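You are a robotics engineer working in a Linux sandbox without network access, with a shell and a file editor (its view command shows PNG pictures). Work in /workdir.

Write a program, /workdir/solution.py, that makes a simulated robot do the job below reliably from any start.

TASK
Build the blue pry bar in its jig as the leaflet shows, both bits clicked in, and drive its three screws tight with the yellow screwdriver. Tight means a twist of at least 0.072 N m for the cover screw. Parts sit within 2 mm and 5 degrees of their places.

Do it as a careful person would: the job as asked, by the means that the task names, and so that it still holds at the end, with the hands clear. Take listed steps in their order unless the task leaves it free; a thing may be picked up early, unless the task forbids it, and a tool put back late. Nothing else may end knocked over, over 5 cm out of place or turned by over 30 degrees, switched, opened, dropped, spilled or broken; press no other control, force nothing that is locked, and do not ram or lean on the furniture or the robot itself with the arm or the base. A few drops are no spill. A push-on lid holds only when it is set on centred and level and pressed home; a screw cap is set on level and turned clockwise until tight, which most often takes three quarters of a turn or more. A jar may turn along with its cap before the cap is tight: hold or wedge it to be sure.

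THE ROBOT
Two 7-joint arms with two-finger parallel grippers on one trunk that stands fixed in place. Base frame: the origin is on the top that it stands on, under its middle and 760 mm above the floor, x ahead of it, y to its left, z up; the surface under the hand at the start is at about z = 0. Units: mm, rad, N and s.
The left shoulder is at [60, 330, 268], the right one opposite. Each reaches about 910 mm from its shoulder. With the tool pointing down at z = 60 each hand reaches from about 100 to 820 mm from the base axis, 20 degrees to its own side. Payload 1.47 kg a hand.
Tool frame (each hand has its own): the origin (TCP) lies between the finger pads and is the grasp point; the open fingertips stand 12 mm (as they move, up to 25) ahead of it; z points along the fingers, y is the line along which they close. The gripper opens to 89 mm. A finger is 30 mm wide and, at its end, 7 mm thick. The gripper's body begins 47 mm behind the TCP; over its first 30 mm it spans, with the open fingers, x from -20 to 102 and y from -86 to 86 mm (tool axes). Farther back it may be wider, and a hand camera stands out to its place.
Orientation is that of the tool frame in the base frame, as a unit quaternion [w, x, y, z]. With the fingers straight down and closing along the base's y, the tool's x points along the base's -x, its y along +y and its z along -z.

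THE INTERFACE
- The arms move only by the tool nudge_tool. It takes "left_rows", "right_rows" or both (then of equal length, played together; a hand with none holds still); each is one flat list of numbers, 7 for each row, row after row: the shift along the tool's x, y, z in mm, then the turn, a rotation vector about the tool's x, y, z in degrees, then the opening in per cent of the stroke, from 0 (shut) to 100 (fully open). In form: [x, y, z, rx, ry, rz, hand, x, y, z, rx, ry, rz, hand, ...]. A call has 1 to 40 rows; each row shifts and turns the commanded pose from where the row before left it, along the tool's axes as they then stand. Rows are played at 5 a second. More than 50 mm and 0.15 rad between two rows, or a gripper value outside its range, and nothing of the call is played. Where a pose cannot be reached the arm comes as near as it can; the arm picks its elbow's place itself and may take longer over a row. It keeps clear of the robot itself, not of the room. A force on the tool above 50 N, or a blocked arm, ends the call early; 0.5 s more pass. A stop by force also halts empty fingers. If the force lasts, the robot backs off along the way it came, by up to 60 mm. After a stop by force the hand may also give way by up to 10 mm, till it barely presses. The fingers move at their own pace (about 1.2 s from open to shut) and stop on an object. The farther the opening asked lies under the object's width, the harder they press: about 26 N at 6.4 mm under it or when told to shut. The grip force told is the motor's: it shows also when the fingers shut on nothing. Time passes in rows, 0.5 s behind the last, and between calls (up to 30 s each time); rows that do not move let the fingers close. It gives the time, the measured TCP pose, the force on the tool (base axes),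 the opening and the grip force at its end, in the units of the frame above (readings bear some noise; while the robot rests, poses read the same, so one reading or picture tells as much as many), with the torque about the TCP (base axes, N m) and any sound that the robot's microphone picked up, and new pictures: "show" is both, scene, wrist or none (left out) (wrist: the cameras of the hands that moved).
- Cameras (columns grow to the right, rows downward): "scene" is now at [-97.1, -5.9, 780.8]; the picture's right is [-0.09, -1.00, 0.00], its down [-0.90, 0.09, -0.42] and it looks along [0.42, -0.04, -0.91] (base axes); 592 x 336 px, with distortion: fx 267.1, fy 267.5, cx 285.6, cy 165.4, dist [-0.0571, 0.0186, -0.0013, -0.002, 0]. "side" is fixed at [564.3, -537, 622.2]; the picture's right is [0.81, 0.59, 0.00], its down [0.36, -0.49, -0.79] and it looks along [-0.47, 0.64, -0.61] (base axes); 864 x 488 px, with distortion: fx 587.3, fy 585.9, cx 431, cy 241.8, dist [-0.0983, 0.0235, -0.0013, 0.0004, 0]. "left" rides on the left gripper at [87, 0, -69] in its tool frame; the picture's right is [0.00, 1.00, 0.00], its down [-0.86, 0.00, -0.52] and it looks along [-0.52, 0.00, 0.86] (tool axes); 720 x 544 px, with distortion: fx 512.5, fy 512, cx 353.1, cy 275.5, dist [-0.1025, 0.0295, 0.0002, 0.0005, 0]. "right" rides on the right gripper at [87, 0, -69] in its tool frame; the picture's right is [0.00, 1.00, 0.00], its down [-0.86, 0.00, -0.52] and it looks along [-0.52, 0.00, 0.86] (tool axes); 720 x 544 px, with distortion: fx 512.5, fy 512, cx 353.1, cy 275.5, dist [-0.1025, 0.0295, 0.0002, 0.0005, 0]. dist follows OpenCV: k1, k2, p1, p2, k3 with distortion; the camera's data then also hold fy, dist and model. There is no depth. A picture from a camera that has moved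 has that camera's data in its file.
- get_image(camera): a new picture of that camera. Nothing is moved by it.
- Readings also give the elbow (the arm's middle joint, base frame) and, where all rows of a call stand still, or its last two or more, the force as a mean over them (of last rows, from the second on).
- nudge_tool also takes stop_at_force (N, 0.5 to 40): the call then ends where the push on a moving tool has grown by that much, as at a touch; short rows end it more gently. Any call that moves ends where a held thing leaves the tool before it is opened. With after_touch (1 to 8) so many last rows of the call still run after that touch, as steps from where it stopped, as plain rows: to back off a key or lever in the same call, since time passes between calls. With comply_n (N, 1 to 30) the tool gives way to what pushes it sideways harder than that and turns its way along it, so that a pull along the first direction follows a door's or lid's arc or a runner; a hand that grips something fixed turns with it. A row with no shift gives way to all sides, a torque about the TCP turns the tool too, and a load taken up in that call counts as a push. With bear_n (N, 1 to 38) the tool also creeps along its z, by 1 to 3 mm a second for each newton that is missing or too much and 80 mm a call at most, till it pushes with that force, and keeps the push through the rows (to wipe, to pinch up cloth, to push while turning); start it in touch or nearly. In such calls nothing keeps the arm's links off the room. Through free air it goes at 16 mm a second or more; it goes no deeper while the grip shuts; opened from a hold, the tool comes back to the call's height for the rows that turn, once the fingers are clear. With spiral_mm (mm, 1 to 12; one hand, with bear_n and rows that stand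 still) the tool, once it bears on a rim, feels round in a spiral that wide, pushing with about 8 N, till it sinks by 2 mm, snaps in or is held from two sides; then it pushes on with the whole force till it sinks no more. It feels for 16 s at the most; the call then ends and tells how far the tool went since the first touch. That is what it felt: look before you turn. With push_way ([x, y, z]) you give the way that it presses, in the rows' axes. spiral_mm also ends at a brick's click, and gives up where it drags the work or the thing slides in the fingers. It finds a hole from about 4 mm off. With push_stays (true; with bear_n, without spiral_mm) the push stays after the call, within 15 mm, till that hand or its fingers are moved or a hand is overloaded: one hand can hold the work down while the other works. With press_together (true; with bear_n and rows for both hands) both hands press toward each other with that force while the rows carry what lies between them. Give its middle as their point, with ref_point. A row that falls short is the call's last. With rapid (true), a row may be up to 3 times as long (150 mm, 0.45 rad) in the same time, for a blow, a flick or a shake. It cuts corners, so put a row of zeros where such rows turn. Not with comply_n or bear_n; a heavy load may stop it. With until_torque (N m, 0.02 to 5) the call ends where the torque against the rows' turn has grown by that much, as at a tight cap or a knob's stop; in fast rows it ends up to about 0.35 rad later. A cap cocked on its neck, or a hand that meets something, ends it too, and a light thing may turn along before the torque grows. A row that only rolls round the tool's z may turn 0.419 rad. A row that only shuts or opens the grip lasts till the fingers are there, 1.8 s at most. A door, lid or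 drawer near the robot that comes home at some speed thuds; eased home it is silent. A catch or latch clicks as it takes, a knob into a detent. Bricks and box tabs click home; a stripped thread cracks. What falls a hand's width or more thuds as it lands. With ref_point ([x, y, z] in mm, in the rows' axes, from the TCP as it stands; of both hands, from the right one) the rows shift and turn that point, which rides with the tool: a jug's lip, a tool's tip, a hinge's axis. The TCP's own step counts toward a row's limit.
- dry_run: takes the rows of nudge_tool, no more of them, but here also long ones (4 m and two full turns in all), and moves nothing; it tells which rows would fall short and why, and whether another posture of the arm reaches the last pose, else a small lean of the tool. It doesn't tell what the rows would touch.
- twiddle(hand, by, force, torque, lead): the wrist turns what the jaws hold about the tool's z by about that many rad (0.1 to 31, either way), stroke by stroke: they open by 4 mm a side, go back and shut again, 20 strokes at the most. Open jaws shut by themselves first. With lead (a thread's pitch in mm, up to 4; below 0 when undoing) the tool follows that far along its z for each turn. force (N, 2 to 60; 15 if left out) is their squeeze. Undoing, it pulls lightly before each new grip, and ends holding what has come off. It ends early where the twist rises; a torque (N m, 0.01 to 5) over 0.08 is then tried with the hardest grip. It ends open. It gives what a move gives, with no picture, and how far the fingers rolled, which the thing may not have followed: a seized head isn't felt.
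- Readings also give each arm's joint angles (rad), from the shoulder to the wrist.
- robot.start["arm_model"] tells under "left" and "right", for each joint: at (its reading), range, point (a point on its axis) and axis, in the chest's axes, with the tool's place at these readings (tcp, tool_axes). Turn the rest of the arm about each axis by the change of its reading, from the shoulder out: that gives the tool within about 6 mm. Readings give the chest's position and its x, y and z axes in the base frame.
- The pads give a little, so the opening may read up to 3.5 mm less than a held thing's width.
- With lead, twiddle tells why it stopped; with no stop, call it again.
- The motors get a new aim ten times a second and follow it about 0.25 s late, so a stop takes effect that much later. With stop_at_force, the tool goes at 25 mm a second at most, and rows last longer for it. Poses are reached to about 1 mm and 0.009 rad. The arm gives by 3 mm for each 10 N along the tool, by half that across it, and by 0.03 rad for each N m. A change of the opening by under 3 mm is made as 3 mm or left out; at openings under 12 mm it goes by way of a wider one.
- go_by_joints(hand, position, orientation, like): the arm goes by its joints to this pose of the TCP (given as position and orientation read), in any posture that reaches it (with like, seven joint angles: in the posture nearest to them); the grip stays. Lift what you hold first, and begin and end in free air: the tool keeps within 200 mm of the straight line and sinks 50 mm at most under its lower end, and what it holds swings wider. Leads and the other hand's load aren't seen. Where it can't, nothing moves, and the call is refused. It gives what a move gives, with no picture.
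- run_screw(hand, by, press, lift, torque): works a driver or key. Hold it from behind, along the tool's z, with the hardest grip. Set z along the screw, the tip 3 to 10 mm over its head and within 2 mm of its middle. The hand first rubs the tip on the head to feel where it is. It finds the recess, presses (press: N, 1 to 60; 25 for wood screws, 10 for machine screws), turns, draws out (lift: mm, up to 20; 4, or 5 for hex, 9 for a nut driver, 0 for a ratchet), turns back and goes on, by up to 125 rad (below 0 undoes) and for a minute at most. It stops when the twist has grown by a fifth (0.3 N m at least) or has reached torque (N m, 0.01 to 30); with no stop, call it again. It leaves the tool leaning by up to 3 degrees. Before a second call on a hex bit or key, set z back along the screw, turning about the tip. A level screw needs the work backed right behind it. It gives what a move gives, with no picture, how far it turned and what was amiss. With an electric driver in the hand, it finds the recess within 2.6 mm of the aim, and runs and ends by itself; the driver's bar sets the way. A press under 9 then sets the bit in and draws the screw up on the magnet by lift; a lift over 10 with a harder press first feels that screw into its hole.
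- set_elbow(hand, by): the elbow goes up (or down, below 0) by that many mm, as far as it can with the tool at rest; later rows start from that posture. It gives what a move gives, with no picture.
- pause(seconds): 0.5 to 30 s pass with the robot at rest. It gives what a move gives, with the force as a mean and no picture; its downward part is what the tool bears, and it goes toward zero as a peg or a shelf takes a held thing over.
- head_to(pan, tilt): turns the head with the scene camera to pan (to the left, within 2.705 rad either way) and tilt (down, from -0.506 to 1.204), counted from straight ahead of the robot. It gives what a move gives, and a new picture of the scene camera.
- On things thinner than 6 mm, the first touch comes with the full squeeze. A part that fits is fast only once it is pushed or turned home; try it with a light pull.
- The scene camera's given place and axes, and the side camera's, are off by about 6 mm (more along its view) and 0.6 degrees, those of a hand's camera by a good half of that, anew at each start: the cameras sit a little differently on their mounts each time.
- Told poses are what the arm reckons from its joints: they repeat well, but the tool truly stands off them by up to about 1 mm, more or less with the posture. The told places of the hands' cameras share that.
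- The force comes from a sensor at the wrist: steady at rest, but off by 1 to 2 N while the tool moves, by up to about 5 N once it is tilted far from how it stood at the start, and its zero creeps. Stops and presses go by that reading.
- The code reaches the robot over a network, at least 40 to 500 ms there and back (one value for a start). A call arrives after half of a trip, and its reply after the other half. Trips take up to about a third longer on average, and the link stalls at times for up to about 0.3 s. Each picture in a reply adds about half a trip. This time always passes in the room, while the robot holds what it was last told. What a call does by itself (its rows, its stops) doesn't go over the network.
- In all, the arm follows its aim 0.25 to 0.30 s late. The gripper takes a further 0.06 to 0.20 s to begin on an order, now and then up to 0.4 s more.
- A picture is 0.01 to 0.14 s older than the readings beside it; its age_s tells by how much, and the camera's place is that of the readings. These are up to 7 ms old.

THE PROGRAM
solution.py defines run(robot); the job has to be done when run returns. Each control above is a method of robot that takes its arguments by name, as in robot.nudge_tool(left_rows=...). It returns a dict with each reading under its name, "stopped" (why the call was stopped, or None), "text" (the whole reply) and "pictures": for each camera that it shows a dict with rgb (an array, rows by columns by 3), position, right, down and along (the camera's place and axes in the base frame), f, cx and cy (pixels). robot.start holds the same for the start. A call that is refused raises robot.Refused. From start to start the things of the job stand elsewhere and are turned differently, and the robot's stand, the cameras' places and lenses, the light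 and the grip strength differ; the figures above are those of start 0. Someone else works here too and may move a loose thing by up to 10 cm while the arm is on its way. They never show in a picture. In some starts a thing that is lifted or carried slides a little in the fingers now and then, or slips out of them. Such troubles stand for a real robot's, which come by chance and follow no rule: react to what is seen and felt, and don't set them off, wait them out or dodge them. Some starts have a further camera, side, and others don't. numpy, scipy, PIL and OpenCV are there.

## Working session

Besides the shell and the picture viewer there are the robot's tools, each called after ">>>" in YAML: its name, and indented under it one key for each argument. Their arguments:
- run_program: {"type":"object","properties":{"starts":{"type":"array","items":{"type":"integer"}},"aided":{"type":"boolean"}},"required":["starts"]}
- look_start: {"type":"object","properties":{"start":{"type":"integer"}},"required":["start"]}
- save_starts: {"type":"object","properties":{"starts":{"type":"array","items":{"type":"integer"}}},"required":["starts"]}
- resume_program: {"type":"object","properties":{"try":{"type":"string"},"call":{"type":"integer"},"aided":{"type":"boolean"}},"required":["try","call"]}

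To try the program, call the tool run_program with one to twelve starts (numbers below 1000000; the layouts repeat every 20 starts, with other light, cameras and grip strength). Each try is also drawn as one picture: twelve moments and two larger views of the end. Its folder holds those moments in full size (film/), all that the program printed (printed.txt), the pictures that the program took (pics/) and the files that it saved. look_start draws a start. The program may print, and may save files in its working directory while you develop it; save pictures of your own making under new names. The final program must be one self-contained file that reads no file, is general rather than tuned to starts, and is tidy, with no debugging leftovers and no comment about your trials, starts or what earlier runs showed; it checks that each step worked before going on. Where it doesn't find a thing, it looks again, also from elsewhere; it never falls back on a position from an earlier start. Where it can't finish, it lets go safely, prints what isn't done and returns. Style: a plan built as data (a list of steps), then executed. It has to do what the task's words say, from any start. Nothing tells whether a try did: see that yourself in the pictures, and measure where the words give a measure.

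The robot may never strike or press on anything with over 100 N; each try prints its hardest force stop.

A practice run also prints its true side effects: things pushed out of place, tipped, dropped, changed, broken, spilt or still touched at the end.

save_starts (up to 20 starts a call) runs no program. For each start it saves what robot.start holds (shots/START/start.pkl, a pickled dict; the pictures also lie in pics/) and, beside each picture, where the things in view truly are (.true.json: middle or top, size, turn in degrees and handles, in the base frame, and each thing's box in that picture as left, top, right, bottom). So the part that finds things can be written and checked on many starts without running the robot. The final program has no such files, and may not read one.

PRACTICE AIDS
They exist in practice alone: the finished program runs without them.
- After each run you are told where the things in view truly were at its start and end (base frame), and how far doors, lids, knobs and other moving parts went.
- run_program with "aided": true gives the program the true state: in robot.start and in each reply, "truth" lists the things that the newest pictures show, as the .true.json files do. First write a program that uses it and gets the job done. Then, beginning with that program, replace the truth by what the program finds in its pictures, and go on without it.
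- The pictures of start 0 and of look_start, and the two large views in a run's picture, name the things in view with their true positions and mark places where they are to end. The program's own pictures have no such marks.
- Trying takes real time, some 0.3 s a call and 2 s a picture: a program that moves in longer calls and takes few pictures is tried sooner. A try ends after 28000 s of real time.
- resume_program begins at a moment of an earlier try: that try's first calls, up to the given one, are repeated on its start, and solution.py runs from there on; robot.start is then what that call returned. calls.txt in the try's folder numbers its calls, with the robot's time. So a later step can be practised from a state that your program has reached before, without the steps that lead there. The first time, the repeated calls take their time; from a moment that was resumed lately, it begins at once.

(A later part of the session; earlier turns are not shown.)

```bash
cd /workdir; cat dev/m_job.py
```

```text
# ---------------------------------------------------------------- the job

class Part:
    """How a part is handled.

    seat: its pose in the bar's frame; onto: the parts that it is lined up with; hold: where along it and how high
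    the fingertips go; width: what they grip; drop: how far over its seat it is let go; lead: how far over its seat
    it may first touch; rests: the heights at which a small part lies on the bench, on the board or in its holder.
    """

    def __init__(self, kind, seat, onto, hold, width, drop, lead, rests=()):
        self.kind, self.shape, self.seat, self.onto = kind, SHAPES[kind], seat, onto
        self.hold, self.width, self.drop, self.lead, self.rests = hold, width, drop, lead, rests

    def grasp(self, yaw):
        return pose((self.hold[0], 0, self.hold[1] + finger_reach(self.width)), pointing_down(yaw))


PARTS = {
    'back plate': Part('back plate', flat(0, 0, 0), (), (0, -3), 22, 0., 7.5),
    'core': Part('core', flat(0, 0, 4), ('back plate',), (8, -2), 22, 2., 11.3),
    'red bit': Part('red bit', flat(POCKETS[0], 0, 13), ('core',), (-3, -3.8), 7.3, .8, 1.5, (3.2, 11.2, 19.2)),
    'green bit': Part('green bit', flat(POCKETS[1], 0, 13, 180), ('core',), (-3, -3.8), 7.3, .8, 1.5, (3.2, 11.2, 19.2)),
    'cover plate': Part('cover plate', flat(0, 0, 10), ('back plate', 'core'), (0, -2.3), 22, 2.3, 5.3),
    'clip': Part('clip', flat(PINS[0], 0, 13), ('cover plate', 'core', 'back plate'), (14, .8), 11.6, 0., 2.6, (0, 8, 16)),
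    'rear screw': Part('screw', flat(SCREW_HOLES[0], 0, 5), ('cover plate', 'clip'), (0, 9.5), 8.8, 1.5, 9.5, (0, 10)),
    'middle screw': Part('screw', flat(SCREW_HOLES[1], 0, 5), ('cover plate', 'core'), (0, 9.5), 8.8, 1., 8, (0, 10)),
    'front screw': Part('screw', flat(SCREW_HOLES[2], 0, 5), ('cover plate', 'core'), (0, 9.5), 8.8, 1., 8, (0, 10)),
}
BAR = pose((-13.4, 0, 22))
CLICK_DEPTH, BIT_AIM = 4.6, -.25
PECKS = [(0, 0), (0, 0), (1.1, 0), (-1.1, 0), (0, 1), (0, -1), (2.2, 0), (-2.2, 0)]
BENCH = (60, 420, -560, 380)
STATIONS = [(-45, 325), (45, 330), (128, 450)]
LEVELS = {'jig': [0], 'screwdriver': [15.5], 'screw': [16, 25]}
CARRY, TRAVEL, HIGH = 82., 105., 390.
DRIVER_GRASPS = {'left': pose((84, 0, 14), pointing_down(0)), 'right': pose((42, 0, 14), pointing_down(0)),
                 'butt': pose((30, 0, 0), rot('y', 90) @ rot('z', 180))}
DRIVER_WIDTH, DRIVER_HEIGHT = 31., 240.
MEETING = np.array([270., 0., 190.])
TWIST = .12


def at_height(T, z):
    return raised(T, z - T[2, 3])


def levelled(T):
    return flat(*T[:3, 3], bearing(T[:3, 0]))


def around(T, reach):
    return (T[0, 3] - reach, T[0, 3] + reach, T[1, 3] - reach, T[1, 3] + reach)


def apart(A, B):
    return float(norm((A - B)[:2, 3]))


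def from_jig(jig, points):
    """How far these points lie from the jig's foot, seen from above."""
    return norm((abs(carry(inv(jig), points)[..., :2]) - (110, 33)).clip(0))


def driver_outline(T):
    """Points along the lying screwdriver, and the room that it and the fingers at its neck need there."""
    return [(carry(T, (x, 0, 0)), 22 if x < 65 else 34 if x < 105 else 9) for x in range(0, 205, 10)]


def need(condition, trouble):
    if not condition:
        raise Trouble(trouble)


class Job:
    def __init__(self, robot):
        self.left, self.right = Hand(robot, 'left'), Hand(robot, 'right')
        self.robot, self.hand = robot, None
        self.surveyed, self.surveys, self.emptied = [], 0, {}
        self.jig, self.built, self.slid = None, {}, np.zeros(3)
        self.tried, self.missed, self.turned, self.driver_home = [], [], {}, None

    # ---- hands

    def free_hands(self):
        return [hand for hand in (self.left, self.right) if not hand.load]

    def other(self, hand):
        return self.left if hand is self.right else self.right

    def swing_by(self, hand, stations):
        """Rises and swings round the shoulder, elbow up."""
        if hand.aim[2, 3] < HIGH - 90:
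            inward = unit((hand.shoulder - hand.aim[:3, 3]) * (1, 1, 0)) * max(0, hand.radius(hand.aim[:3, 3]) - 540)
            hand.go(at_height(hand.aim, max(hand.aim[2, 3], CARRY)), at_height(pose(inward) @ hand.aim, HIGH - 60))
        for way, radius in stations:
            hand.swing_to(hand.station(way, radius, HIGH))

    def park(self, hand):
        """Takes the hand out of the other's way; with the screwdriver in it, it stays low over the bench."""
        if hand is self.hand:
            self.hand = None
        if hand.load and not hand.parked:
            hand.go(at_height(hand.aim, DRIVER_HEIGHT), hand.station(30, 310, DRIVER_HEIGHT), step=30)
        elif not hand.parked:
            way = hand.side * bearing(hand.aim[:3, 3] - hand.shoulder)
            self.swing_by(hand, [s for s in STATIONS if s[0] > way - 30])
        hand.parked = True

    def use(self, hand):
        """Parks the other hand and brings this one over the bench."""
        if hand is not self.hand:
            self.park(self.other(hand))
            if not hand.load:
                self.swing_by(hand, STATIONS[hand.parked::-1])
            self.hand, hand.parked = hand, False

    def travel(self, T, height=TRAVEL):
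        """Poses that lead to T over everything on the bench."""
        aim = self.hand.aim
        return at_height(aim, max(aim[2, 3], height)), at_height(T, max(T[2, 3], height)), T

    def beside(self, T, by):
        """T shifted along the line of its fingers, to the side where the arm has more room."""
        return max((T @ pose((0, y, 0)) for y in (-by, by)), key=self.hand.room)

    # ---- looking

    def survey(self):
        """Pictures of the whole bench, from other places each time."""
        hand = self.hand
        x, y = [(290, -40), (290, -40), (260, 10), (305, -10), (270, -65)][self.surveys % 5]
        self.surveys += 1
        hand.opening = 0 if hand.load else STROKE
        places = [pose((x, y + dy * hand.side, 320), pointing_down(180, 25)) for dy in (225, 40, -145)]
        if hand.aim[2, 3] < DRIVER_HEIGHT:
            hand.go(at_height(hand.aim, DRIVER_HEIGHT if hand.load else 200))
        hand.swing_to(places[0])
        self.surveyed, self.emptied = [hand.look(T) for T in places], {}
        for view in self.surveyed if hand.load else ():
            view.blinds.append((SHAPES[hand.load], view.tool @ hand.held))
        return self.surveyed

    def check_camera(self, name):
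        """Measures how the hand's camera is mounted and how it shows colours."""
        hand = getattr(self, name)
        self.use(hand)
        views = self.survey()
        mount, share = calibrate(views)
        dbg('calibrated', hand.name, share, inv(MOUNT) @ mount)
        need(share > .4, f'the {name} camera does not show its fingers')
        hand.mount, hand.tint = mount, tint_of(views)
        for view in views:
            view.camera, view.tint = view.tool @ hand.mount, hand.tint
        self.left.leaflet = self.right.leaflet = find_leaflet(views)
        dbg('leaflet', hand.leaflet)

    def overview(self):
        self.use(self.hand or self.right)
        return self.surveyed or self.survey()

    def assembly(self, without=None):
        """The jig with all that is in it, as one shape."""
        shape = Shape()
        shape.spots = SHAPES['jig'].spots
        shape.add(SHAPES['jig'], np.eye(4))
        for name, T in self.built.items():
            if name != without:
                shape.add(PARTS[name].shape, T)
            if name in ('core', 'cover plate'):
                shape.spots = [(colour, carry(T, spots)) for colour, spots in SHAPES[name].spots] + shape.spots[-1:]
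        return shape

    def sighted(self, kind, views, area=BENCH):
        """Where a loose thing of this kind may be, as (score, pose); what several pictures show comes first."""
        levels = LEVELS.get(kind, [6, 18, 34])
        area = (area[0], min(area[1], self.right.leaflet - 5), *area[2:])
        if kind == 'screw':
            found = [find_heads(view, area, levels) for view in views]
        else:
            shape = self.assembly() if kind == 'jig' else SHAPES[kind]
            found = [find_shape(view, shape, area, levels) for view in views]
        placed = [T for name, seat in self.built.items() if PARTS[name].kind == kind
                  for T in (self.jig @ seat, self.emptied.get(name, self.jig @ seat))]
        ranked = [(score + sum(max([s * np.exp(-(norm((U - T)[:3, 3]) / 7) ** 2) for s, U in others], default=0)
                               for others in found), T)
                  for score, T in sum(found, []) if all(apart(T, P) > 14 for P in placed)]
        return distinct(sorted(((score / 2, T) for score, T in ranked), key=lambda f: -f[0]), 6, 14)

    def sight(self, kind):
        """As sighted, in the survey; where that shows nothing clearly, the other hand looks as well."""
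        found = self.sighted(kind, self.overview())
        if not found or found[0][0] < .5:
            self.use(self.other(self.hand))
            found = sorted(found + self.sighted(kind, self.survey()), key=lambda f: -f[0])
        dbg(kind, 'survey', *sum(found[:4], ()))
        need(found and found[0][0] > .2, f'the {kind} is not in sight')
        return found

    def find_jig(self):
        views = self.overview()
        found = self.sighted('jig', views)
        if self.jig is not None:
            found = sorted(found + [settle(view, self.assembly(), self.jig) for view in views], key=lambda f: -f[0])
        dbg('jig', *sum(found[:2], ()))
        need(found and found[0][0] > .5, 'the jig is not in sight')
        self.jig = at_height(levelled(found[0][1]), 0)

    def see_jig(self, views, others=()):
        """Measures the jig again near its last place."""
        whole = self.assembly()
        T = views[-1].search(whole, self.jig, offsets((5, .7), (5, .7), None, None, None, (2, .5)), 2, others)[0]
        T, share = refine(views, whole, at_height(levelled(T), 0), (3, 3, 1.5, .2, .2, 2), others)
        dbg('  jig', share, T)
        need(share > .35, 'the jig is not where it was')
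        self.jig = T

    # ---- making room

    def seat(self, name):
        """Where the part is to go, by the parts that it is lined up with."""
        part = PARTS[name]
        seats = [self.built[n] @ inv(PARTS[n].seat) @ part.seat for n in part.onto] or [BAR @ part.seat]
        return self.jig @ flat(*np.mean(seats, 0)[:2, 3], (BAR @ part.seat)[2, 3], bearing(np.mean(seats, 0)[:3, 0]))

    def ways(self, name, T, jig):
        """Each way to take the part at T and set it in: (mm to spare, hand, its pose, the grasp in its frame)."""
        part = PARTS[name]
        sources = [flat(*T[:3, 3], yaw) for yaw in (0, 90, 180, 270)] if part.kind == 'screw' else [levelled(T)]
        return [(hand.room(S @ grasp, jig @ BAR @ part.seat @ grasp), hand, S, grasp)
                for hand in (self.left, self.right) for S in sources for grasp in map(part.grasp, (0, 180))]

    def obstacles(self, with_driver):
        """Points on the bench that the jig must keep away from, and by how much."""
        views = self.overview()
        things = [(p, 8) for p in find_board(views, BENCH)]
        things += [(T[:3, 3], 22) for score, T in self.sighted('screw', views) if score > .6]
        things += [((self.right.leaflet, y, 0), 25) for y in range(BENCH[2], BENCH[3], 10)]
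        for _, T in self.sighted('screwdriver', views)[:with_driver]:
            things += driver_outline(T)
        points, margins = map(np.array, zip(*things))
        clear = from_jig(self.jig, points) > 0
        return points[clear], margins[clear]

    def free_shift(self, spare, obstacles):
        """The shortest slide of the jig that leaves the arms some room and brings it no nearer to anything."""
        points, margins = obstacles
        least = np.minimum(margins, from_jig(self.jig, points) - 2)
        for shift in sorted(offsets((120, 4), (120, 4), None, None, None, None)[:, :3], key=norm):
            if spare(pose(shift) @ self.jig, 5) and all((from_jig(pose(t * shift) @ self.jig, points) >= least).all()
                                                        for t in (1, .75, .5, .25)):
                return shift

    def make_room(self, name=None, T=None):
        """Slides the jig, if need be, to where the screws and this part can be brought over their seats."""
        at_source = name and max(hand.room(S @ grasp) for _, hand, S, grasp in self.ways(name, T, self.jig))

        def spare(jig, margin):
            holes = carry(jig @ BAR, [(x, 0, 0) for x in SCREW_HOLES])
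            nearest = min(norm((holes - centre)[:, :2]).min() - radius for centre, radius in
                          ((self.right.shoulder, 165), (self.left.shoulder, 220), (np.zeros(3), 135)))
            return nearest > margin and (not name or max(w[0] for w in self.ways(name, T, jig)) > min(margin / 2, at_source - 1))

        for _ in range(4):
            if spare(self.jig, 0):
                return
            obstacles = self.obstacles(True)
            shift = self.free_shift(spare, obstacles)
            dbg('shift', shift)
            if shift is None:
                need(self.free_shift(spare, self.obstacles(False)) is not None, 'there is no room to work at the jig')
                self.set_driver_aside()
            else:
                self.slide_jig(shift, obstacles[0])
        raise Trouble('the jig does not come to where there is room')

    def slide_jig(self, shift, points):
        """Grips the jig across its foot and slides it along the bench."""
        def merit(way):
            hand, x, lean, grasp = way
            ends = [T @ grasp for T in (self.jig, pose(shift) @ self.jig)]
            beside = np.vstack([carry(T, [(dx, y, 18) for dx in (-12, 12) for y in (-48, 48)]) for T in ends])
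            clear = norm(beside[:, None, :2] - points[:, :2]).min()
            return min(hand.room(*ends), 20) + min(clear, 25) - .1 * abs(x) - .2 * lean + 3 * (hand is self.hand)

        hand, _, _, grasp = max(((hand, x, lean, pose((x, 0, 5 + .26 * lean), pointing_down(yaw, lean)) @ pose((0, 0, -finger_reach(66))))
                                 for hand in self.free_hands() for x in (-92, -50, 0, 50, 92)
                                 for lean in (0, 20) for yaw in (0, 180)), key=merit)
        self.use(hand)
        dbg('slide', hand.name, grasp, hand.room(self.jig @ grasp))
        hand.opening = STROKE
        self.see_jig([hand.look(*self.travel(raised(self.jig @ grasp, 70)))])
        goal = levelled(self.jig) @ grasp
        hand.opening = 80
        hand.go(raised(goal, 25))
        need(hand.feel(goal, 5, 2) < 3, 'a finger met something beside the jig')
        hand.grip(0)
        need(abs(hand.gap - 65) < 4, 'the fingers missed the jig')
        start = hand.at
        hand.go(raised(hand.aim, 3.5), step=1.8)
        short = hand.feel(pose(shift) @ hand.aim, 20, 2.5)
        dbg('  slid', short, hand.force, hand.gap, hand.reply['stopped'])
        hand.go(at_height(hand.aim, start[2, 3] + .5), step=1.8)
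< truncated lines 306-507 >
...         dbg('  press', hand.force, inv(goal) @ hand.at, hand.reply['stopped'], clicked)
            if clicked:
                break
        hand.go(raised(goal, 25), step=8)
        return clicked

    def click(self, name):
        """Centres the bit on its pocket and presses it home."""
        for _ in range(4):
            off = self.bit_offset(name) - BIT_AIM
            dbg('  offset', off)
            if -.8 < off < .55:
                break
            self.shift_bit(name, -off)
        if not self.press_bit(name):
            self.shift_bit(name, -1.2)
            need(self.press_bit(name), f'the {name} does not click in')
        self.built[name] = inv(self.jig) @ raised(self.seat(name), -CLICK_DEPTH)

    # ---- handing over

    def meeting(self, giver, grasp):
        """The giver's pose at which both hands lean toward the thing, each from its own side."""
        K = giver.held @ grasp
        spread = angle(K[:3, 2], UP)
        poses = [pose(R=pointing_down(yaw * giver.side, -spread / 2) @ rot('z', -side))
                 for yaw in (80, 90, 100) for side in ([bearing(K[:3, 2])] if spread < 135 else (0, 180))]
        poses = [pose(MEETING - carry(G, K[:3, 3] / 2)) @ G for G in poses]
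        return max(((min(giver.room(G), self.other(giver).room(G @ K)), G) for G in poses), key=lambda m: m[0])

    def hand_over(self, grasp, width, measure):
        """Passes what the working hand holds to the other; measure gives its pose from the two hands' pictures."""
        giver, taker = self.hand, self.other(self.hand)
        room, offer = self.meeting(giver, grasp)
        dbg('meeting', giver.name, room, offer)
        clear = max(giver.aim[2, 3], 130)
        giver.go(at_height(giver.aim, clear), pose((*offer[:2, 3], clear), pointing_down(heading(offer[:3, :3]))), offer, step=30)
        goal = giver.at @ giver.held @ grasp
        try:
            self.swing_by(taker, STATIONS[1:2])
            taker.parked, taker.opening = False, width + 28
            taker.swing_to(pose((290, 210 * taker.side, 300), pointing_down(heading(goal[:3, :3]))))
            taker.go(goal @ pose((0, 0, -80)))
            thing = measure(giver, taker, grasp)
            goal = thing @ grasp
            taker.go(goal @ pose((0, 0, -40)))
            need(taker.feel(goal, 5, 2) < 4, f'a finger met the {giver.load}')
            held = inv(taker.at) @ thing
            taker.grip(0)
            dbg('  taken', taker.gap, taker.force)
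            need(abs(taker.gap - width) < 1.5 + width / 8, f'the fingers missed the {giver.load}')
            held[1, 3] = 0
            taker.load, taker.held, taker.source = giver.load, held, giver.source
            self.hand = taker
        finally:
            free = self.other(self.hand)
            free.let_go(26)
            free.go(free.aim @ pose((0, 0, -80)), step=15)
            self.park(free)
        taker.go(pose((*taker.aim[:2, 3], DRIVER_HEIGHT), pointing_down(heading(taker.aim[:3, :3]))), step=20)

    def lay_down(self, T):
        """Lays what the working hand holds at T."""
        hand = self.hand
        goal = T @ inv(hand.held)
        hand.go(*self.travel(raised(goal, 14), 80 if hand.load == 'screwdriver' else CARRY), step=25)
        hand.feel(raised(goal, -2), 3.5)
        hand.let_go(14 if hand.load == 'screwdriver' else 8)
        hand.go(raised(hand.aim, 30), step=8)
        self.surveyed = []

    # ---- the screwdriver

    def driving(self):
        """Whether the right hand holds the screwdriver along its fingers."""
        return self.right.load == 'screwdriver' and self.right.held[2, 0] > .7

    def lift_driver(self, hands):
        """Picks the screwdriver up from above, with the first of these hands that reaches it."""
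        T = at_height(levelled(self.sight('screwdriver')[0][1]), 16)
        hand = next((h for h in hands if h.room(T @ DRIVER_GRASPS[h.name]) > 0), hands[-1])
        shape, grasp = SHAPES['screwdriver'], DRIVER_GRASPS[hand.name]
        self.use(hand)
        hand.opening = STROKE
        first = hand.look(*self.travel(self.beside(at_height(T @ pose((54, 0, 0), FLIP), 150), 30)))
        found = self.sighted('screwdriver', [first], around(T, 250))
        dbg('  first', *sum(found[:2], ()))
        need(found and found[0][0] > .2, 'the screwdriver is not where it was')
        hand.opening = 52
        second = hand.look(at_height(levelled(found[0][1]) @ pose((34, 0, 0), FLIP), 80))
        T, share = refine([first, second], shape, found[0][1], (3, 3, 3, .01, 3, 3))
        dbg('  second', share, T)
        need(share > .25, 'the screwdriver is not where it was')
        hand.go(raised(levelled(T) @ grasp, 50))
        self.surveyed = []
        self.pick_up('screwdriver', T, levelled(T) @ grasp, DRIVER_WIDTH, 14)
        if self.driver_home is None:
            self.driver_home = T

    def set_driver_aside(self):
        """Lays the screwdriver on bare bench to the right of the work."""
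        hand, grasp = self.right, DRIVER_GRASPS['right']
        self.use(hand)
        hand.opening = STROKE
        views = [hand.look(*self.travel(pose((280, y, 320), pointing_down(-90, 25)))) for y in (-300, -440, -580)]
        clearance = bare_bench(views, (100, 440, -640, -300))

        def room(T):
            return min(hand.room(T @ grasp) + 10, *(min(clearance(p), from_jig(self.jig, p)) - r for p, r in driver_outline(T)[:11]))

        place = max((flat(x, y, 16) for x in range(150, 220, 10) for y in range(-510, -380, 5)), key=room)
        dbg('aside', place, room(place))
        need(room(place) > 0, 'there is no place to lay the screwdriver aside')
        self.lift_driver([hand])
        self.lay_down(place)

    def see_driver(self, giver, taker, grasp):
        """The offered screwdriver's pose, as seen by the hand that has it across its fingers or is about to."""
        hand = taker if self.driving() else giver
        shape, view, T = SHAPES['screwdriver'], hand.look(), giver.at @ giver.held
        others = [(fingers(self.other(hand).gap), self.other(hand).at)]
        start = view.search(shape, T, offsets((12, 1.5), (2, 1), (3, 1.5), None, (6, 1.5), None), 3, others)[0]
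        T, share = max((refine([view], shape, T, (4, 1.5, 1.5, .01, 2, 1), others, (6, 4, 3, 2, 2), S) for S in (T, start)),
                       key=lambda t: t[1])
        dbg('  driver', share, inv(giver.at @ giver.held) @ T)
        need(share > .2, 'the screwdriver is not in the fingers')
        return T

    def pass_driver_back(self):
        """Hands the screwdriver from the right hand to the left, which grips it clear of the other's fingers."""
        self.use(self.right)
        fingertips = carry(inv(self.right.held), (0, 0, 25))[0]
        self.hand_over(pose((max(0, fingertips - 62), 0, 0)) @ DRIVER_GRASPS['left'], DRIVER_WIDTH, self.see_driver)

    def take_driver(self):
        """Gets the screwdriver into the right hand, along its fingers, or back to its place there if it has crept."""
        if self.driving():
            tip = carry(self.right.held, (DRIVER_LENGTH, 0, 0))
            if tip[2] > 152 and norm(tip[:2]) < 18:
                return self.use(self.right)
            self.pass_driver_back()
        elif not self.left.load:
            self.lift_driver([self.left, self.right])
        if self.hand is self.right:
            half_turn = pose(R=rot('x', 180))
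            self.hand_over(half_turn @ DRIVER_GRASPS['left'], DRIVER_WIDTH, self.see_driver)
            self.left.held = self.left.held @ half_turn
        self.hand_over(DRIVER_GRASPS['butt'], DRIVER_WIDTH, self.see_driver)

    def note_tip(self, tip):
        """Takes the screwdriver to run from between the pads to this point of the tool frame."""
        axis = unit(tip)
        self.right.held = pose(tip - DRIVER_LENGTH * axis, turn(np.degrees(np.cross(UP, axis))) @ DRIVER_GRASPS['butt'][:3, :3].T)

    def sighting(self, point, tip, distance):
        """The right hand's pose at which its camera sees this point in line with the tip, so far behind it."""
        hand = self.right
        R = pointing_down(bearing(point - hand.shoulder))
        return pose(point - R @ (tip + distance * unit(tip - hand.mount[:3, 3])), R)

    def see_tip(self):
        """Where the screwdriver's point is in the tool frame, from its outline against the bare top of the jig."""
        hand = self.right
        tip = carry(hand.held, (DRIVER_LENGTH, 0, 0))
        for _ in range(3):
            over = self.sighting(carry(self.jig, (-18, 22, 16)), tip, 45)
            view = hand.look(*self.travel(over, over[2, 3]))
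            need(hand.gap > DRIVER_WIDTH - 6, 'the screwdriver has left the fingers')
            T = view.search(SHAPES['tip'], view.tool @ pose(tip * UP), offsets((28, .4), (4, .4), None, None, None, None), 1)[0]
            T, share = refine([view], SHAPES['tip'], T, (1, 1, .01, .01, .01, .01), reaches=(2, 2))
            dbg('  tip', share, (inv(view.tool) @ T)[:3, 3], tip)
            need(share > .4, "the screwdriver's point is not in sight")
            last, tip = tip, (inv(view.tool) @ T)[:3, 3]
            self.note_tip(tip)
            self.see_jig([view], [(SHAPES['screwdriver'], view.tool @ hand.held)])
            if norm(tip - last) < 5:
                break
        return tip

    def aim_at(self, name):
        """Brings the point over the screw: it goes along the camera's line of sight to the head, so a touch tells its depth."""
        hand, tip = self.right, self.see_tip()

        def before(distance):
            return self.sighting(carry(self.jig @ self.built[name], (0, 0, 15 - min(3, self.turned[name] / 8))), tip, distance)

        view = hand.look(before(20))
        self.see_jig([view], [(SHAPES['screwdriver'], view.tool @ hand.held)])
        hand.go(before(14))
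        hand.land(before(14), tip, .6)
        beyond = 26 - hand.feel(before(-26), 3.5)
        dbg('  touched', beyond, hand.force, carry(inv(hand.at) @ before(0), tip))
        need(hand.reply['stopped'], f'the screwdriver does not meet the {name}')
        tip = tip - beyond * unit(tip - hand.mount[:3, 3])
        self.note_tip(tip)
        hand.go(raised(before(0), 7))
        hand.land(raised(before(0), 7), tip, .7)

    def drive(self, name):
        """Turns the screw till the twist is reached, and aims afresh to feel that it holds."""
        hand, stops = self.right, 0
        self.turned.setdefault(name, 0)
        for _ in range(9):
            self.take_driver()
            self.aim_at(name)
            reply = self.robot.run_screw(hand='right', by=60, press=10, lift=4, torque=TWIST)
            hand.read(reply)
            hand.reset()
            dbg('  turned', reply['turned'], reply['stopped'], carry(hand.at @ hand.held, (DRIVER_LENGTH, 0, 0)), angle(hand.at[:3, 2], -UP), hand.gap)
            self.turned[name] += reply['turned']
            hand.go(raised(hand.aim, 22), step=6)
            hand.unwind()
            tight = 'twist has grown' in (reply['stopped'] or '')
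            stops = stops + 1 if tight and reply['turned'] < 1.5 else int(tight)
            if stops == (2 if self.turned[name] > 15 else 4):
                return
        raise Trouble(f'the {name} does not come tight')

    def return_driver(self):
        """Lays the screwdriver where it was found, and looks whether it lies there."""
        for _ in range(3 if self.driver_home is not None else 0):
            if self.driving():
                self.pass_driver_back()
            elif not self.left.load:
                off = inv(self.driver_home) @ self.sight('screwdriver')[0][1]
                dbg('  home', off)
                if norm(carry(off, (100, 0, 0))[:2] - (100, 0)) < 25 and abs(bearing(off[:3, 0])) < 15:
                    return
                self.lift_driver([self.left, self.right])
            self.lay_down(self.driver_home)
        need(self.driver_home is None, 'the screwdriver does not stay in its place')

    def clear_hands(self):
        for hand in (self.left, self.right):
            self.park(hand)

    # ---- after trouble

    def recover(self):
        """Puts down what is still held, unless it is the screwdriver ready for work, and finds the jig afresh."""
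        hand = self.hand
        if hand and hand.load:
            hand.grip(0)
        if hand and hand.load and hand.gap < 3:
            hand.load = None
        if hand and not hand.load:
            hand.let_go(8)
            hand.go(raised(hand.aim, 30), step=8)
        elif hand and not self.driving() and hand.room(hand.source @ inv(hand.held)) > -15:
            self.lay_down(hand.source)
        self.surveyed = []
        if self.right.tint is not None:
            self.find_jig()


PLAN = [
    ('check the left camera', Job.check_camera, 'left'),
    ('check the right camera', Job.check_camera, 'right'),
    ('find the jig', Job.find_jig),
    ('make room at the jig', Job.make_room),
    ('lay the back plate in the jig', Job.fit, 'back plate'),
    ('set the core over the pins', Job.fit, 'core'),
    ('lay the red bit in the rear pocket', Job.fit, 'red bit'),
    ('click the red bit in', Job.click, 'red bit'),
    ('lay the green bit in the front pocket', Job.fit, 'green bit'),
    ('click the green bit in', Job.click, 'green bit'),
    ('set the cover plate over the pins', Job.fit, 'cover plate'),
    ('set the clip on the rear pin', Job.fit, 'clip'),
    ('set the rear screw in its hole', Job.fit, 'rear screw'),
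    ('set the middle screw in its hole', Job.fit, 'middle screw'),
    ('set the front screw in its hole', Job.fit, 'front screw'),
    ('drive the rear screw tight', Job.drive, 'rear screw'),
    ('drive the middle screw tight', Job.drive, 'middle screw'),
    ('drive the front screw tight', Job.drive, 'front screw'),
]
TIDYING = [
    ('slide the jig back', Job.slide_jig_back),
    ('put the screwdriver back', Job.return_driver),
    ('take the hands clear', Job.clear_hands),
]
TRIES = 5


def carry_out(job, action, *args):
    """Tries a step a few times; gives what stood in its way, or None once it has worked."""
    trouble = None
    for _ in range(TRIES):
        try:
            if trouble:
                job.recover()
            action(job, *args)
            return None
        except (Trouble, job.robot.Refused) as error:
            trouble = error
            dbg('TROUBLE', error)
    return trouble


def run(robot):
    job, undone = Job(robot), []
    for plan in (PLAN, TIDYING):
        for n, (what, *step) in enumerate(plan):
            trouble = carry_out(job, *step)
            if trouble:
                print(f'Could not {what}: {trouble}.')
                undone += [what] if plan is TIDYING else [later for later, *_ in plan[n:]]
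                if plan is PLAN:
                    carry_out(job, Job.recover)
                    break
    print('Not done: ' + '; '.join(undone) + '.' if undone else 'The pry bar is built.')
```

```bash
cd /workdir; sed -n 300,512p dev/m_job.py
```

```text
        need(abs(hand.gap - 65) < 4, 'the fingers missed the jig')
        start = hand.at
        hand.go(raised(hand.aim, 3.5), step=1.8)
        short = hand.feel(pose(shift) @ hand.aim, 20, 2.5)
        dbg('  slid', short, hand.force, hand.gap, hand.reply['stopped'])
        hand.go(at_height(hand.aim, start[2, 3] + .5), step=1.8)
        moved_by = (hand.at - start)[:3, 3] * (1, 1, 0)
        self.jig, self.slid = pose(moved_by) @ self.jig, self.slid + moved_by
        hand.grip(80)
        hand.go(raised(hand.aim, 25), step=8)
        hand.opening = STROKE
        self.see_jig([hand.look(raised(hand.aim, 45))])
        need(short < max(10, norm(shift) / 2), 'the jig met something')

    def slide_jig_back(self):
        """Undoes the jig's slide where that was long or took it to the screwdriver's place."""
        in_the_way = self.driver_home is not None and any(from_jig(self.jig, p) < room - 4
                                                          for p, room in driver_outline(self.driver_home))
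        if norm(self.slid) > (12 if in_the_way else 35):
            self.slide_jig(-self.slid, self.obstacles(not self.right.load)[0])

    # ---- parts

    def choose(self, name, T):
        """The way to handle the part that has room, sees the bar, clears the jig and has not failed yet."""
        def merit(way):
            room, hand, S, grasp = way
            inward = -(PARTS[name].seat @ grasp)[0, 0] * PARTS[name].seat[0, 3] / 10
            tips = carry(S @ grasp, [(x, y, 25) for x in (-15, 15) for y in (-17, 17)])
            failed = sum(n == name and h is hand and angle(R[:3, 0], (S @ grasp)[:3, 0]) < 30 for n, h, R in self.tried)
            twist = abs(hand.twist(self.seat(name) @ grasp))
            return (min(room, 25) + 8 * (hand is self.hand) + inward + 2 * min(from_jig(self.jig, tips).min(), 6)
                    - twist / 20 - 9 * failed)

        _, hand, S, grasp = max(self.ways(name, T, self.jig), key=merit)
        self.use(hand)
        return S, grasp

    def locate(self, name):
        """Finds the part and looks at it closely from two sides; gives its pose and the grasp in its frame."""
        part = PARTS[name]
        round_ = part.kind == 'screw'
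        found = self.sight(part.kind)
        T = max(found, key=lambda f: f[0] * .5 ** sum(kind == part.kind and apart(U, f[1]) < 12 for kind, U in self.missed))[1]
        self.missed.append((part.kind, T))
        for _ in range(3):
            self.make_room(name, T)
            aimed, grasp = self.choose(name, T)
            hand = self.hand
            dbg('  hand', hand.name, heading((aimed @ grasp)[:3, :3]), hand.room(aimed @ grasp, self.seat(name) @ grasp))
            hand.opening = STROKE
            over = at_height(aimed @ grasp @ pose((10 if part.width > 20 else -30, 0, 0)), TRAVEL)
            first = hand.look(*self.travel(self.beside(over, 40)))
            found = self.sighted(part.kind, [first], around(T, 110 if part.width > 20 else 60))
            dbg('  first', *sum(found[:2], ()))
            need(found and found[0][0] > .3, f'the {name} is not where it was')
            T = max(found, key=lambda f: f[0] * (1.5 if round_ and apart(f[1], aimed) < 16 else 1))[1]
            T = pose(T[:3, 3], aimed[:3, :3]) if round_ else T
            if apart(T, aimed) < 20 and angle(T[:3, 0], aimed[:3, 0]) < 20:
                break
        self.tried.append((name, hand, T @ grasp))
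        hand.opening = part.width + 20
        second = hand.look(raised(levelled(T) @ grasp, 35))
        sight = unit(first.camera[:3, 3] - T[:3, 3])
        shape, sigma = (SHAPES['head'], (3, 3, 3, .01, .01, .01)) if round_ else (part.shape, (3, 3, 3, 1, 3 if part.width > 20 else .01, 3))
        T, share = max((refine([first, second], shape, pose(sight * d) @ T, sigma) for d in steps(20, 2)), key=lambda t: t[1])
        dbg('  second', share, T)
        need(share > .35, f'the {name} is not where it was')
        self.missed.pop()
        rest = min(part.rests, key=lambda z: abs(z - T[2, 3]), default=np.inf)
        if abs(rest - T[2, 3]) < 3.2:
            sight = second.camera[:3, 3] - T[:3, 3]
            T = refine([first, second], shape, pose(sight * (rest - T[2, 3]) / sight[2]) @ T, (3, 3, .25, *sigma[3:]))[0]
            dbg('  rests', T)
        return (levelled(T) if angle(T[:3, 2], UP) < 2.5 else T), grasp

    def pick_up(self, name, T, goal, width, margin):
        """Comes down over the thing at T, grips it and lifts it a little."""
        hand = self.hand
        hand.opening = width + margin
        hand.go(raised(goal, 16))
        short = hand.feel(goal, 4)
        need(short < 3.5, f'a finger met something at the {name}')
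        held = inv(hand.at) @ T
        hand.grip(0)
        dbg('  gripped', short, hand.gap, hand.force)
        need(abs(hand.gap - width) < max(2.2, width / 8), f'the fingers missed the {name}')
        held[1, 3] = 0
        hand.load, hand.held, hand.source = name, held, T
        hand.go(raised(hand.aim, 15), step=5)

    def see_held(self, view):
        """Measures how the part sits in the fingers."""
        hand, part = self.hand, PARTS[self.hand.load]
        need(abs(hand.gap - part.width) < 2.2, f'the {hand.load} has left the fingers')
        if 'bit' in part.kind:
            shift, share = band_shift(view, part.kind.split()[0], view.tool @ hand.held)
            T = view.tool @ hand.held @ pose((shift, 0, 0))
        else:
            sigma = (3, .5, .5, .5, 1, 1) if part.width > 20 else (3, .5, .3, .5, .5, .01 if part.kind == 'screw' else 1)
            T = view.search(part.shape, view.tool @ hand.held, offsets((8, .3), (.6, .3), None, None, None, None), 1)[0]
            T, share = refine([view], part.shape, T, sigma, reaches=(3, 2, 2))
        dbg('  held', share, inv(hand.held) @ inv(view.tool) @ T, hand.gap)
        need(share > (.15 if 'bit' in part.kind else .3), f'the {hand.load} has turned in the fingers')
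        hand.held = inv(view.tool) @ T

    def set_in(self, name):
        """Lowers the part into its seat; where it meets a rim, looks again and tries a little to the side."""
        part, hand = PARTS[name], self.hand
        drift = np.zeros(3)
        hand.go(*self.travel(raised(self.seat(name) @ inv(hand.held), 30), CARRY), step=30)
        for x, y in PECKS:
            view = hand.look(raised(self.seat(name) @ inv(hand.held), part.lead + 16))
            self.see_held(view)
            self.see_jig([view], [(part.shape, view.tool @ hand.held)])
            goal = pose(-drift) @ self.seat(name) @ pose((x + BIT_AIM * ('bit' in name), y, 0)) @ inv(hand.held)
            hand.go(raised(goal, part.lead + 3))
            dbg('  hover off', inv(raised(goal, part.lead + 3)) @ hand.at)
            short = hand.feel(raised(goal, part.drop - .5), 3.5)
            dbg('  short', short, hand.force, hand.reply['stopped'], inv(goal) @ hand.at)
            if short < (4 if part.kind == 'screw' else 1.9):
                hand.let_go(8)
                hand.go(raised(hand.aim, 20), step=7)
                return
            drift = (hand.at - goal)[:3, 3] * (.8, .8, 0)
            early = (hand.at - goal)[2, 3] - part.lead
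            if part.kind == 'screw' and abs(early) < 3.5:
                hand.held = hand.held @ pose((0, 0, -early))
        raise Trouble(f'the {name} does not go into its seat')

    def grasp_at(self, name, T):
        """The part's grasp at T that has room and needs the least turn from where the hand is."""
        hand = self.hand
        return max((T @ PARTS[name].grasp(yaw) for yaw in (0, 180)), key=lambda G: hand.room(G) - angle(G[:3, 0], hand.aim[:3, 0]))

    def over(self, name):
        """A pose from which the hand's camera sees the part's seat well."""
        return at_height(self.grasp_at(name, self.seat(name)) @ pose((0 if PARTS[name].width > 20 else -25, 0, 0)), TRAVEL - 10)

    def check(self, name):
        """Looks from two sides whether the part sits where it should, and notes its place."""
        part, hand, over = PARTS[name], self.hand, self.over(name)
        hand.opening = STROKE
        views = [hand.look(*self.travel(self.beside(over, 45), CARRY)), hand.look(over)]
        self.built[name] = inv(self.jig) @ self.seat(name)
        try:
            self.see_jig(views)
            rest = [(self.assembly(name), self.jig)]
            sigma = (1.5, 1.5, 2, .01, .01, .01) if part.kind == 'screw' else (1.5, 1.5, 2, 1, 1, 2)
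            T, share = max((refine(views, part.shape, raised(self.jig @ self.built[name], dz), sigma, rest) for dz in (0, 2, 4)),
                           key=lambda t: t[1])
            off = inv(self.seat(name)) @ T
            dbg('  placed', share, off, inv(self.jig @ BAR @ part.seat) @ T)
            need(share > .3 and norm(off[:2, 3]) < 1.9 and abs(off[2, 3]) < (3.5 if part.width < 10 else 1.8)
                 and norm(turn_of(off[:3, :3])) < 5, f'the {name} is not in its seat')
        finally:
            del self.built[name]
        self.built[name] = flat(*(inv(self.jig) @ T)[:2, 3], (BAR @ part.seat)[2, 3], bearing((inv(self.jig) @ T)[:3, 0]))

    def fit(self, name):
        part = PARTS[name]
        T, grasp = self.locate(name)
        goal = T @ grasp
        if name == 'back plate' and abs(T[2, 3] - 16) > 1.5:
            goal = raised(goal, 2.7)
        self.pick_up(name, T, goal, part.width, 10)
        self.emptied[name] = T
        self.set_in(name)
        self.check(name)

    def bit_offset(self, name):
        """How far the bit lies toward its tip from the middle of its pocket, by its band and the pocket's dots."""
        self.hand.opening = STROKE
        view = self.hand.look(*self.travel(self.over(name), CARRY))
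        self.see_jig([view])
        colour, seat = name.split()[0], self.seat(name)
        return (colour_middle(view, colour, seat @ pose((-3.05, 0, 3.2)), 6, (-1, 0, 1))
                - colour_middle(view, colour, seat @ pose((0, 0, -3)), 4.5, (-8.3, -7.6, -6.9, 6.9, 7.6, 8.3)))

    def shift_bit(self, name, by):
        """Takes the bit where it lies on its pocket and sets it down so much nearer its tip."""
        part, hand, seat = PARTS[name], self.hand, self.seat(name)
        goal = raised(self.grasp_at(name, seat), part.drop)
        hand.opening = part.width + 10
        hand.go(raised(goal, 25), raised(goal, 8))
        need(hand.feel(raised(goal, -1), 3.5) < 3.5, f'a finger met something at the {name}')
        hand.grip(0)
        dbg('  regrip', hand.gap, inv(goal) @ hand.at)
        start = hand.at
        if hand.gap > 3:
            hand.land(pose(by * seat[:3, 0]) @ hand.at, np.zeros(3), .3)
        dbg('  shifted', by, hand.gap, (hand.at - start)[:3, 3] @ seat[:3, :3])
        hand.let_go(8)
        hand.go(raised(hand.aim, 20), step=7)

    def press_bit(self, name):
        """Presses on the bit with the shut fingertips; says whether it clicked."""
        hand = self.hand
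        top = self.seat(name) @ pose((-2, 0, 3.2 + finger_reach(0)))
        goal = pose(top[:3, 3], self.grasp_at(name, top)[:3, :3])
        hand.opening = 0
        hand.go(raised(goal, 25))
        hand.grip(0)
        hand.go(raised(goal, 4))
        for force in (15, 26):
            hand.feel(raised(goal, -CLICK_DEPTH - 2 - .4 * force), force)
            clicked = 'snap' in hand.reply['text']
            dbg('  press', hand.force, inv(goal) @ hand.at, hand.reply['stopped'], clicked)
            if clicked:
                break
        hand.go(raised(goal, 25), step=8)
        return clicked
```

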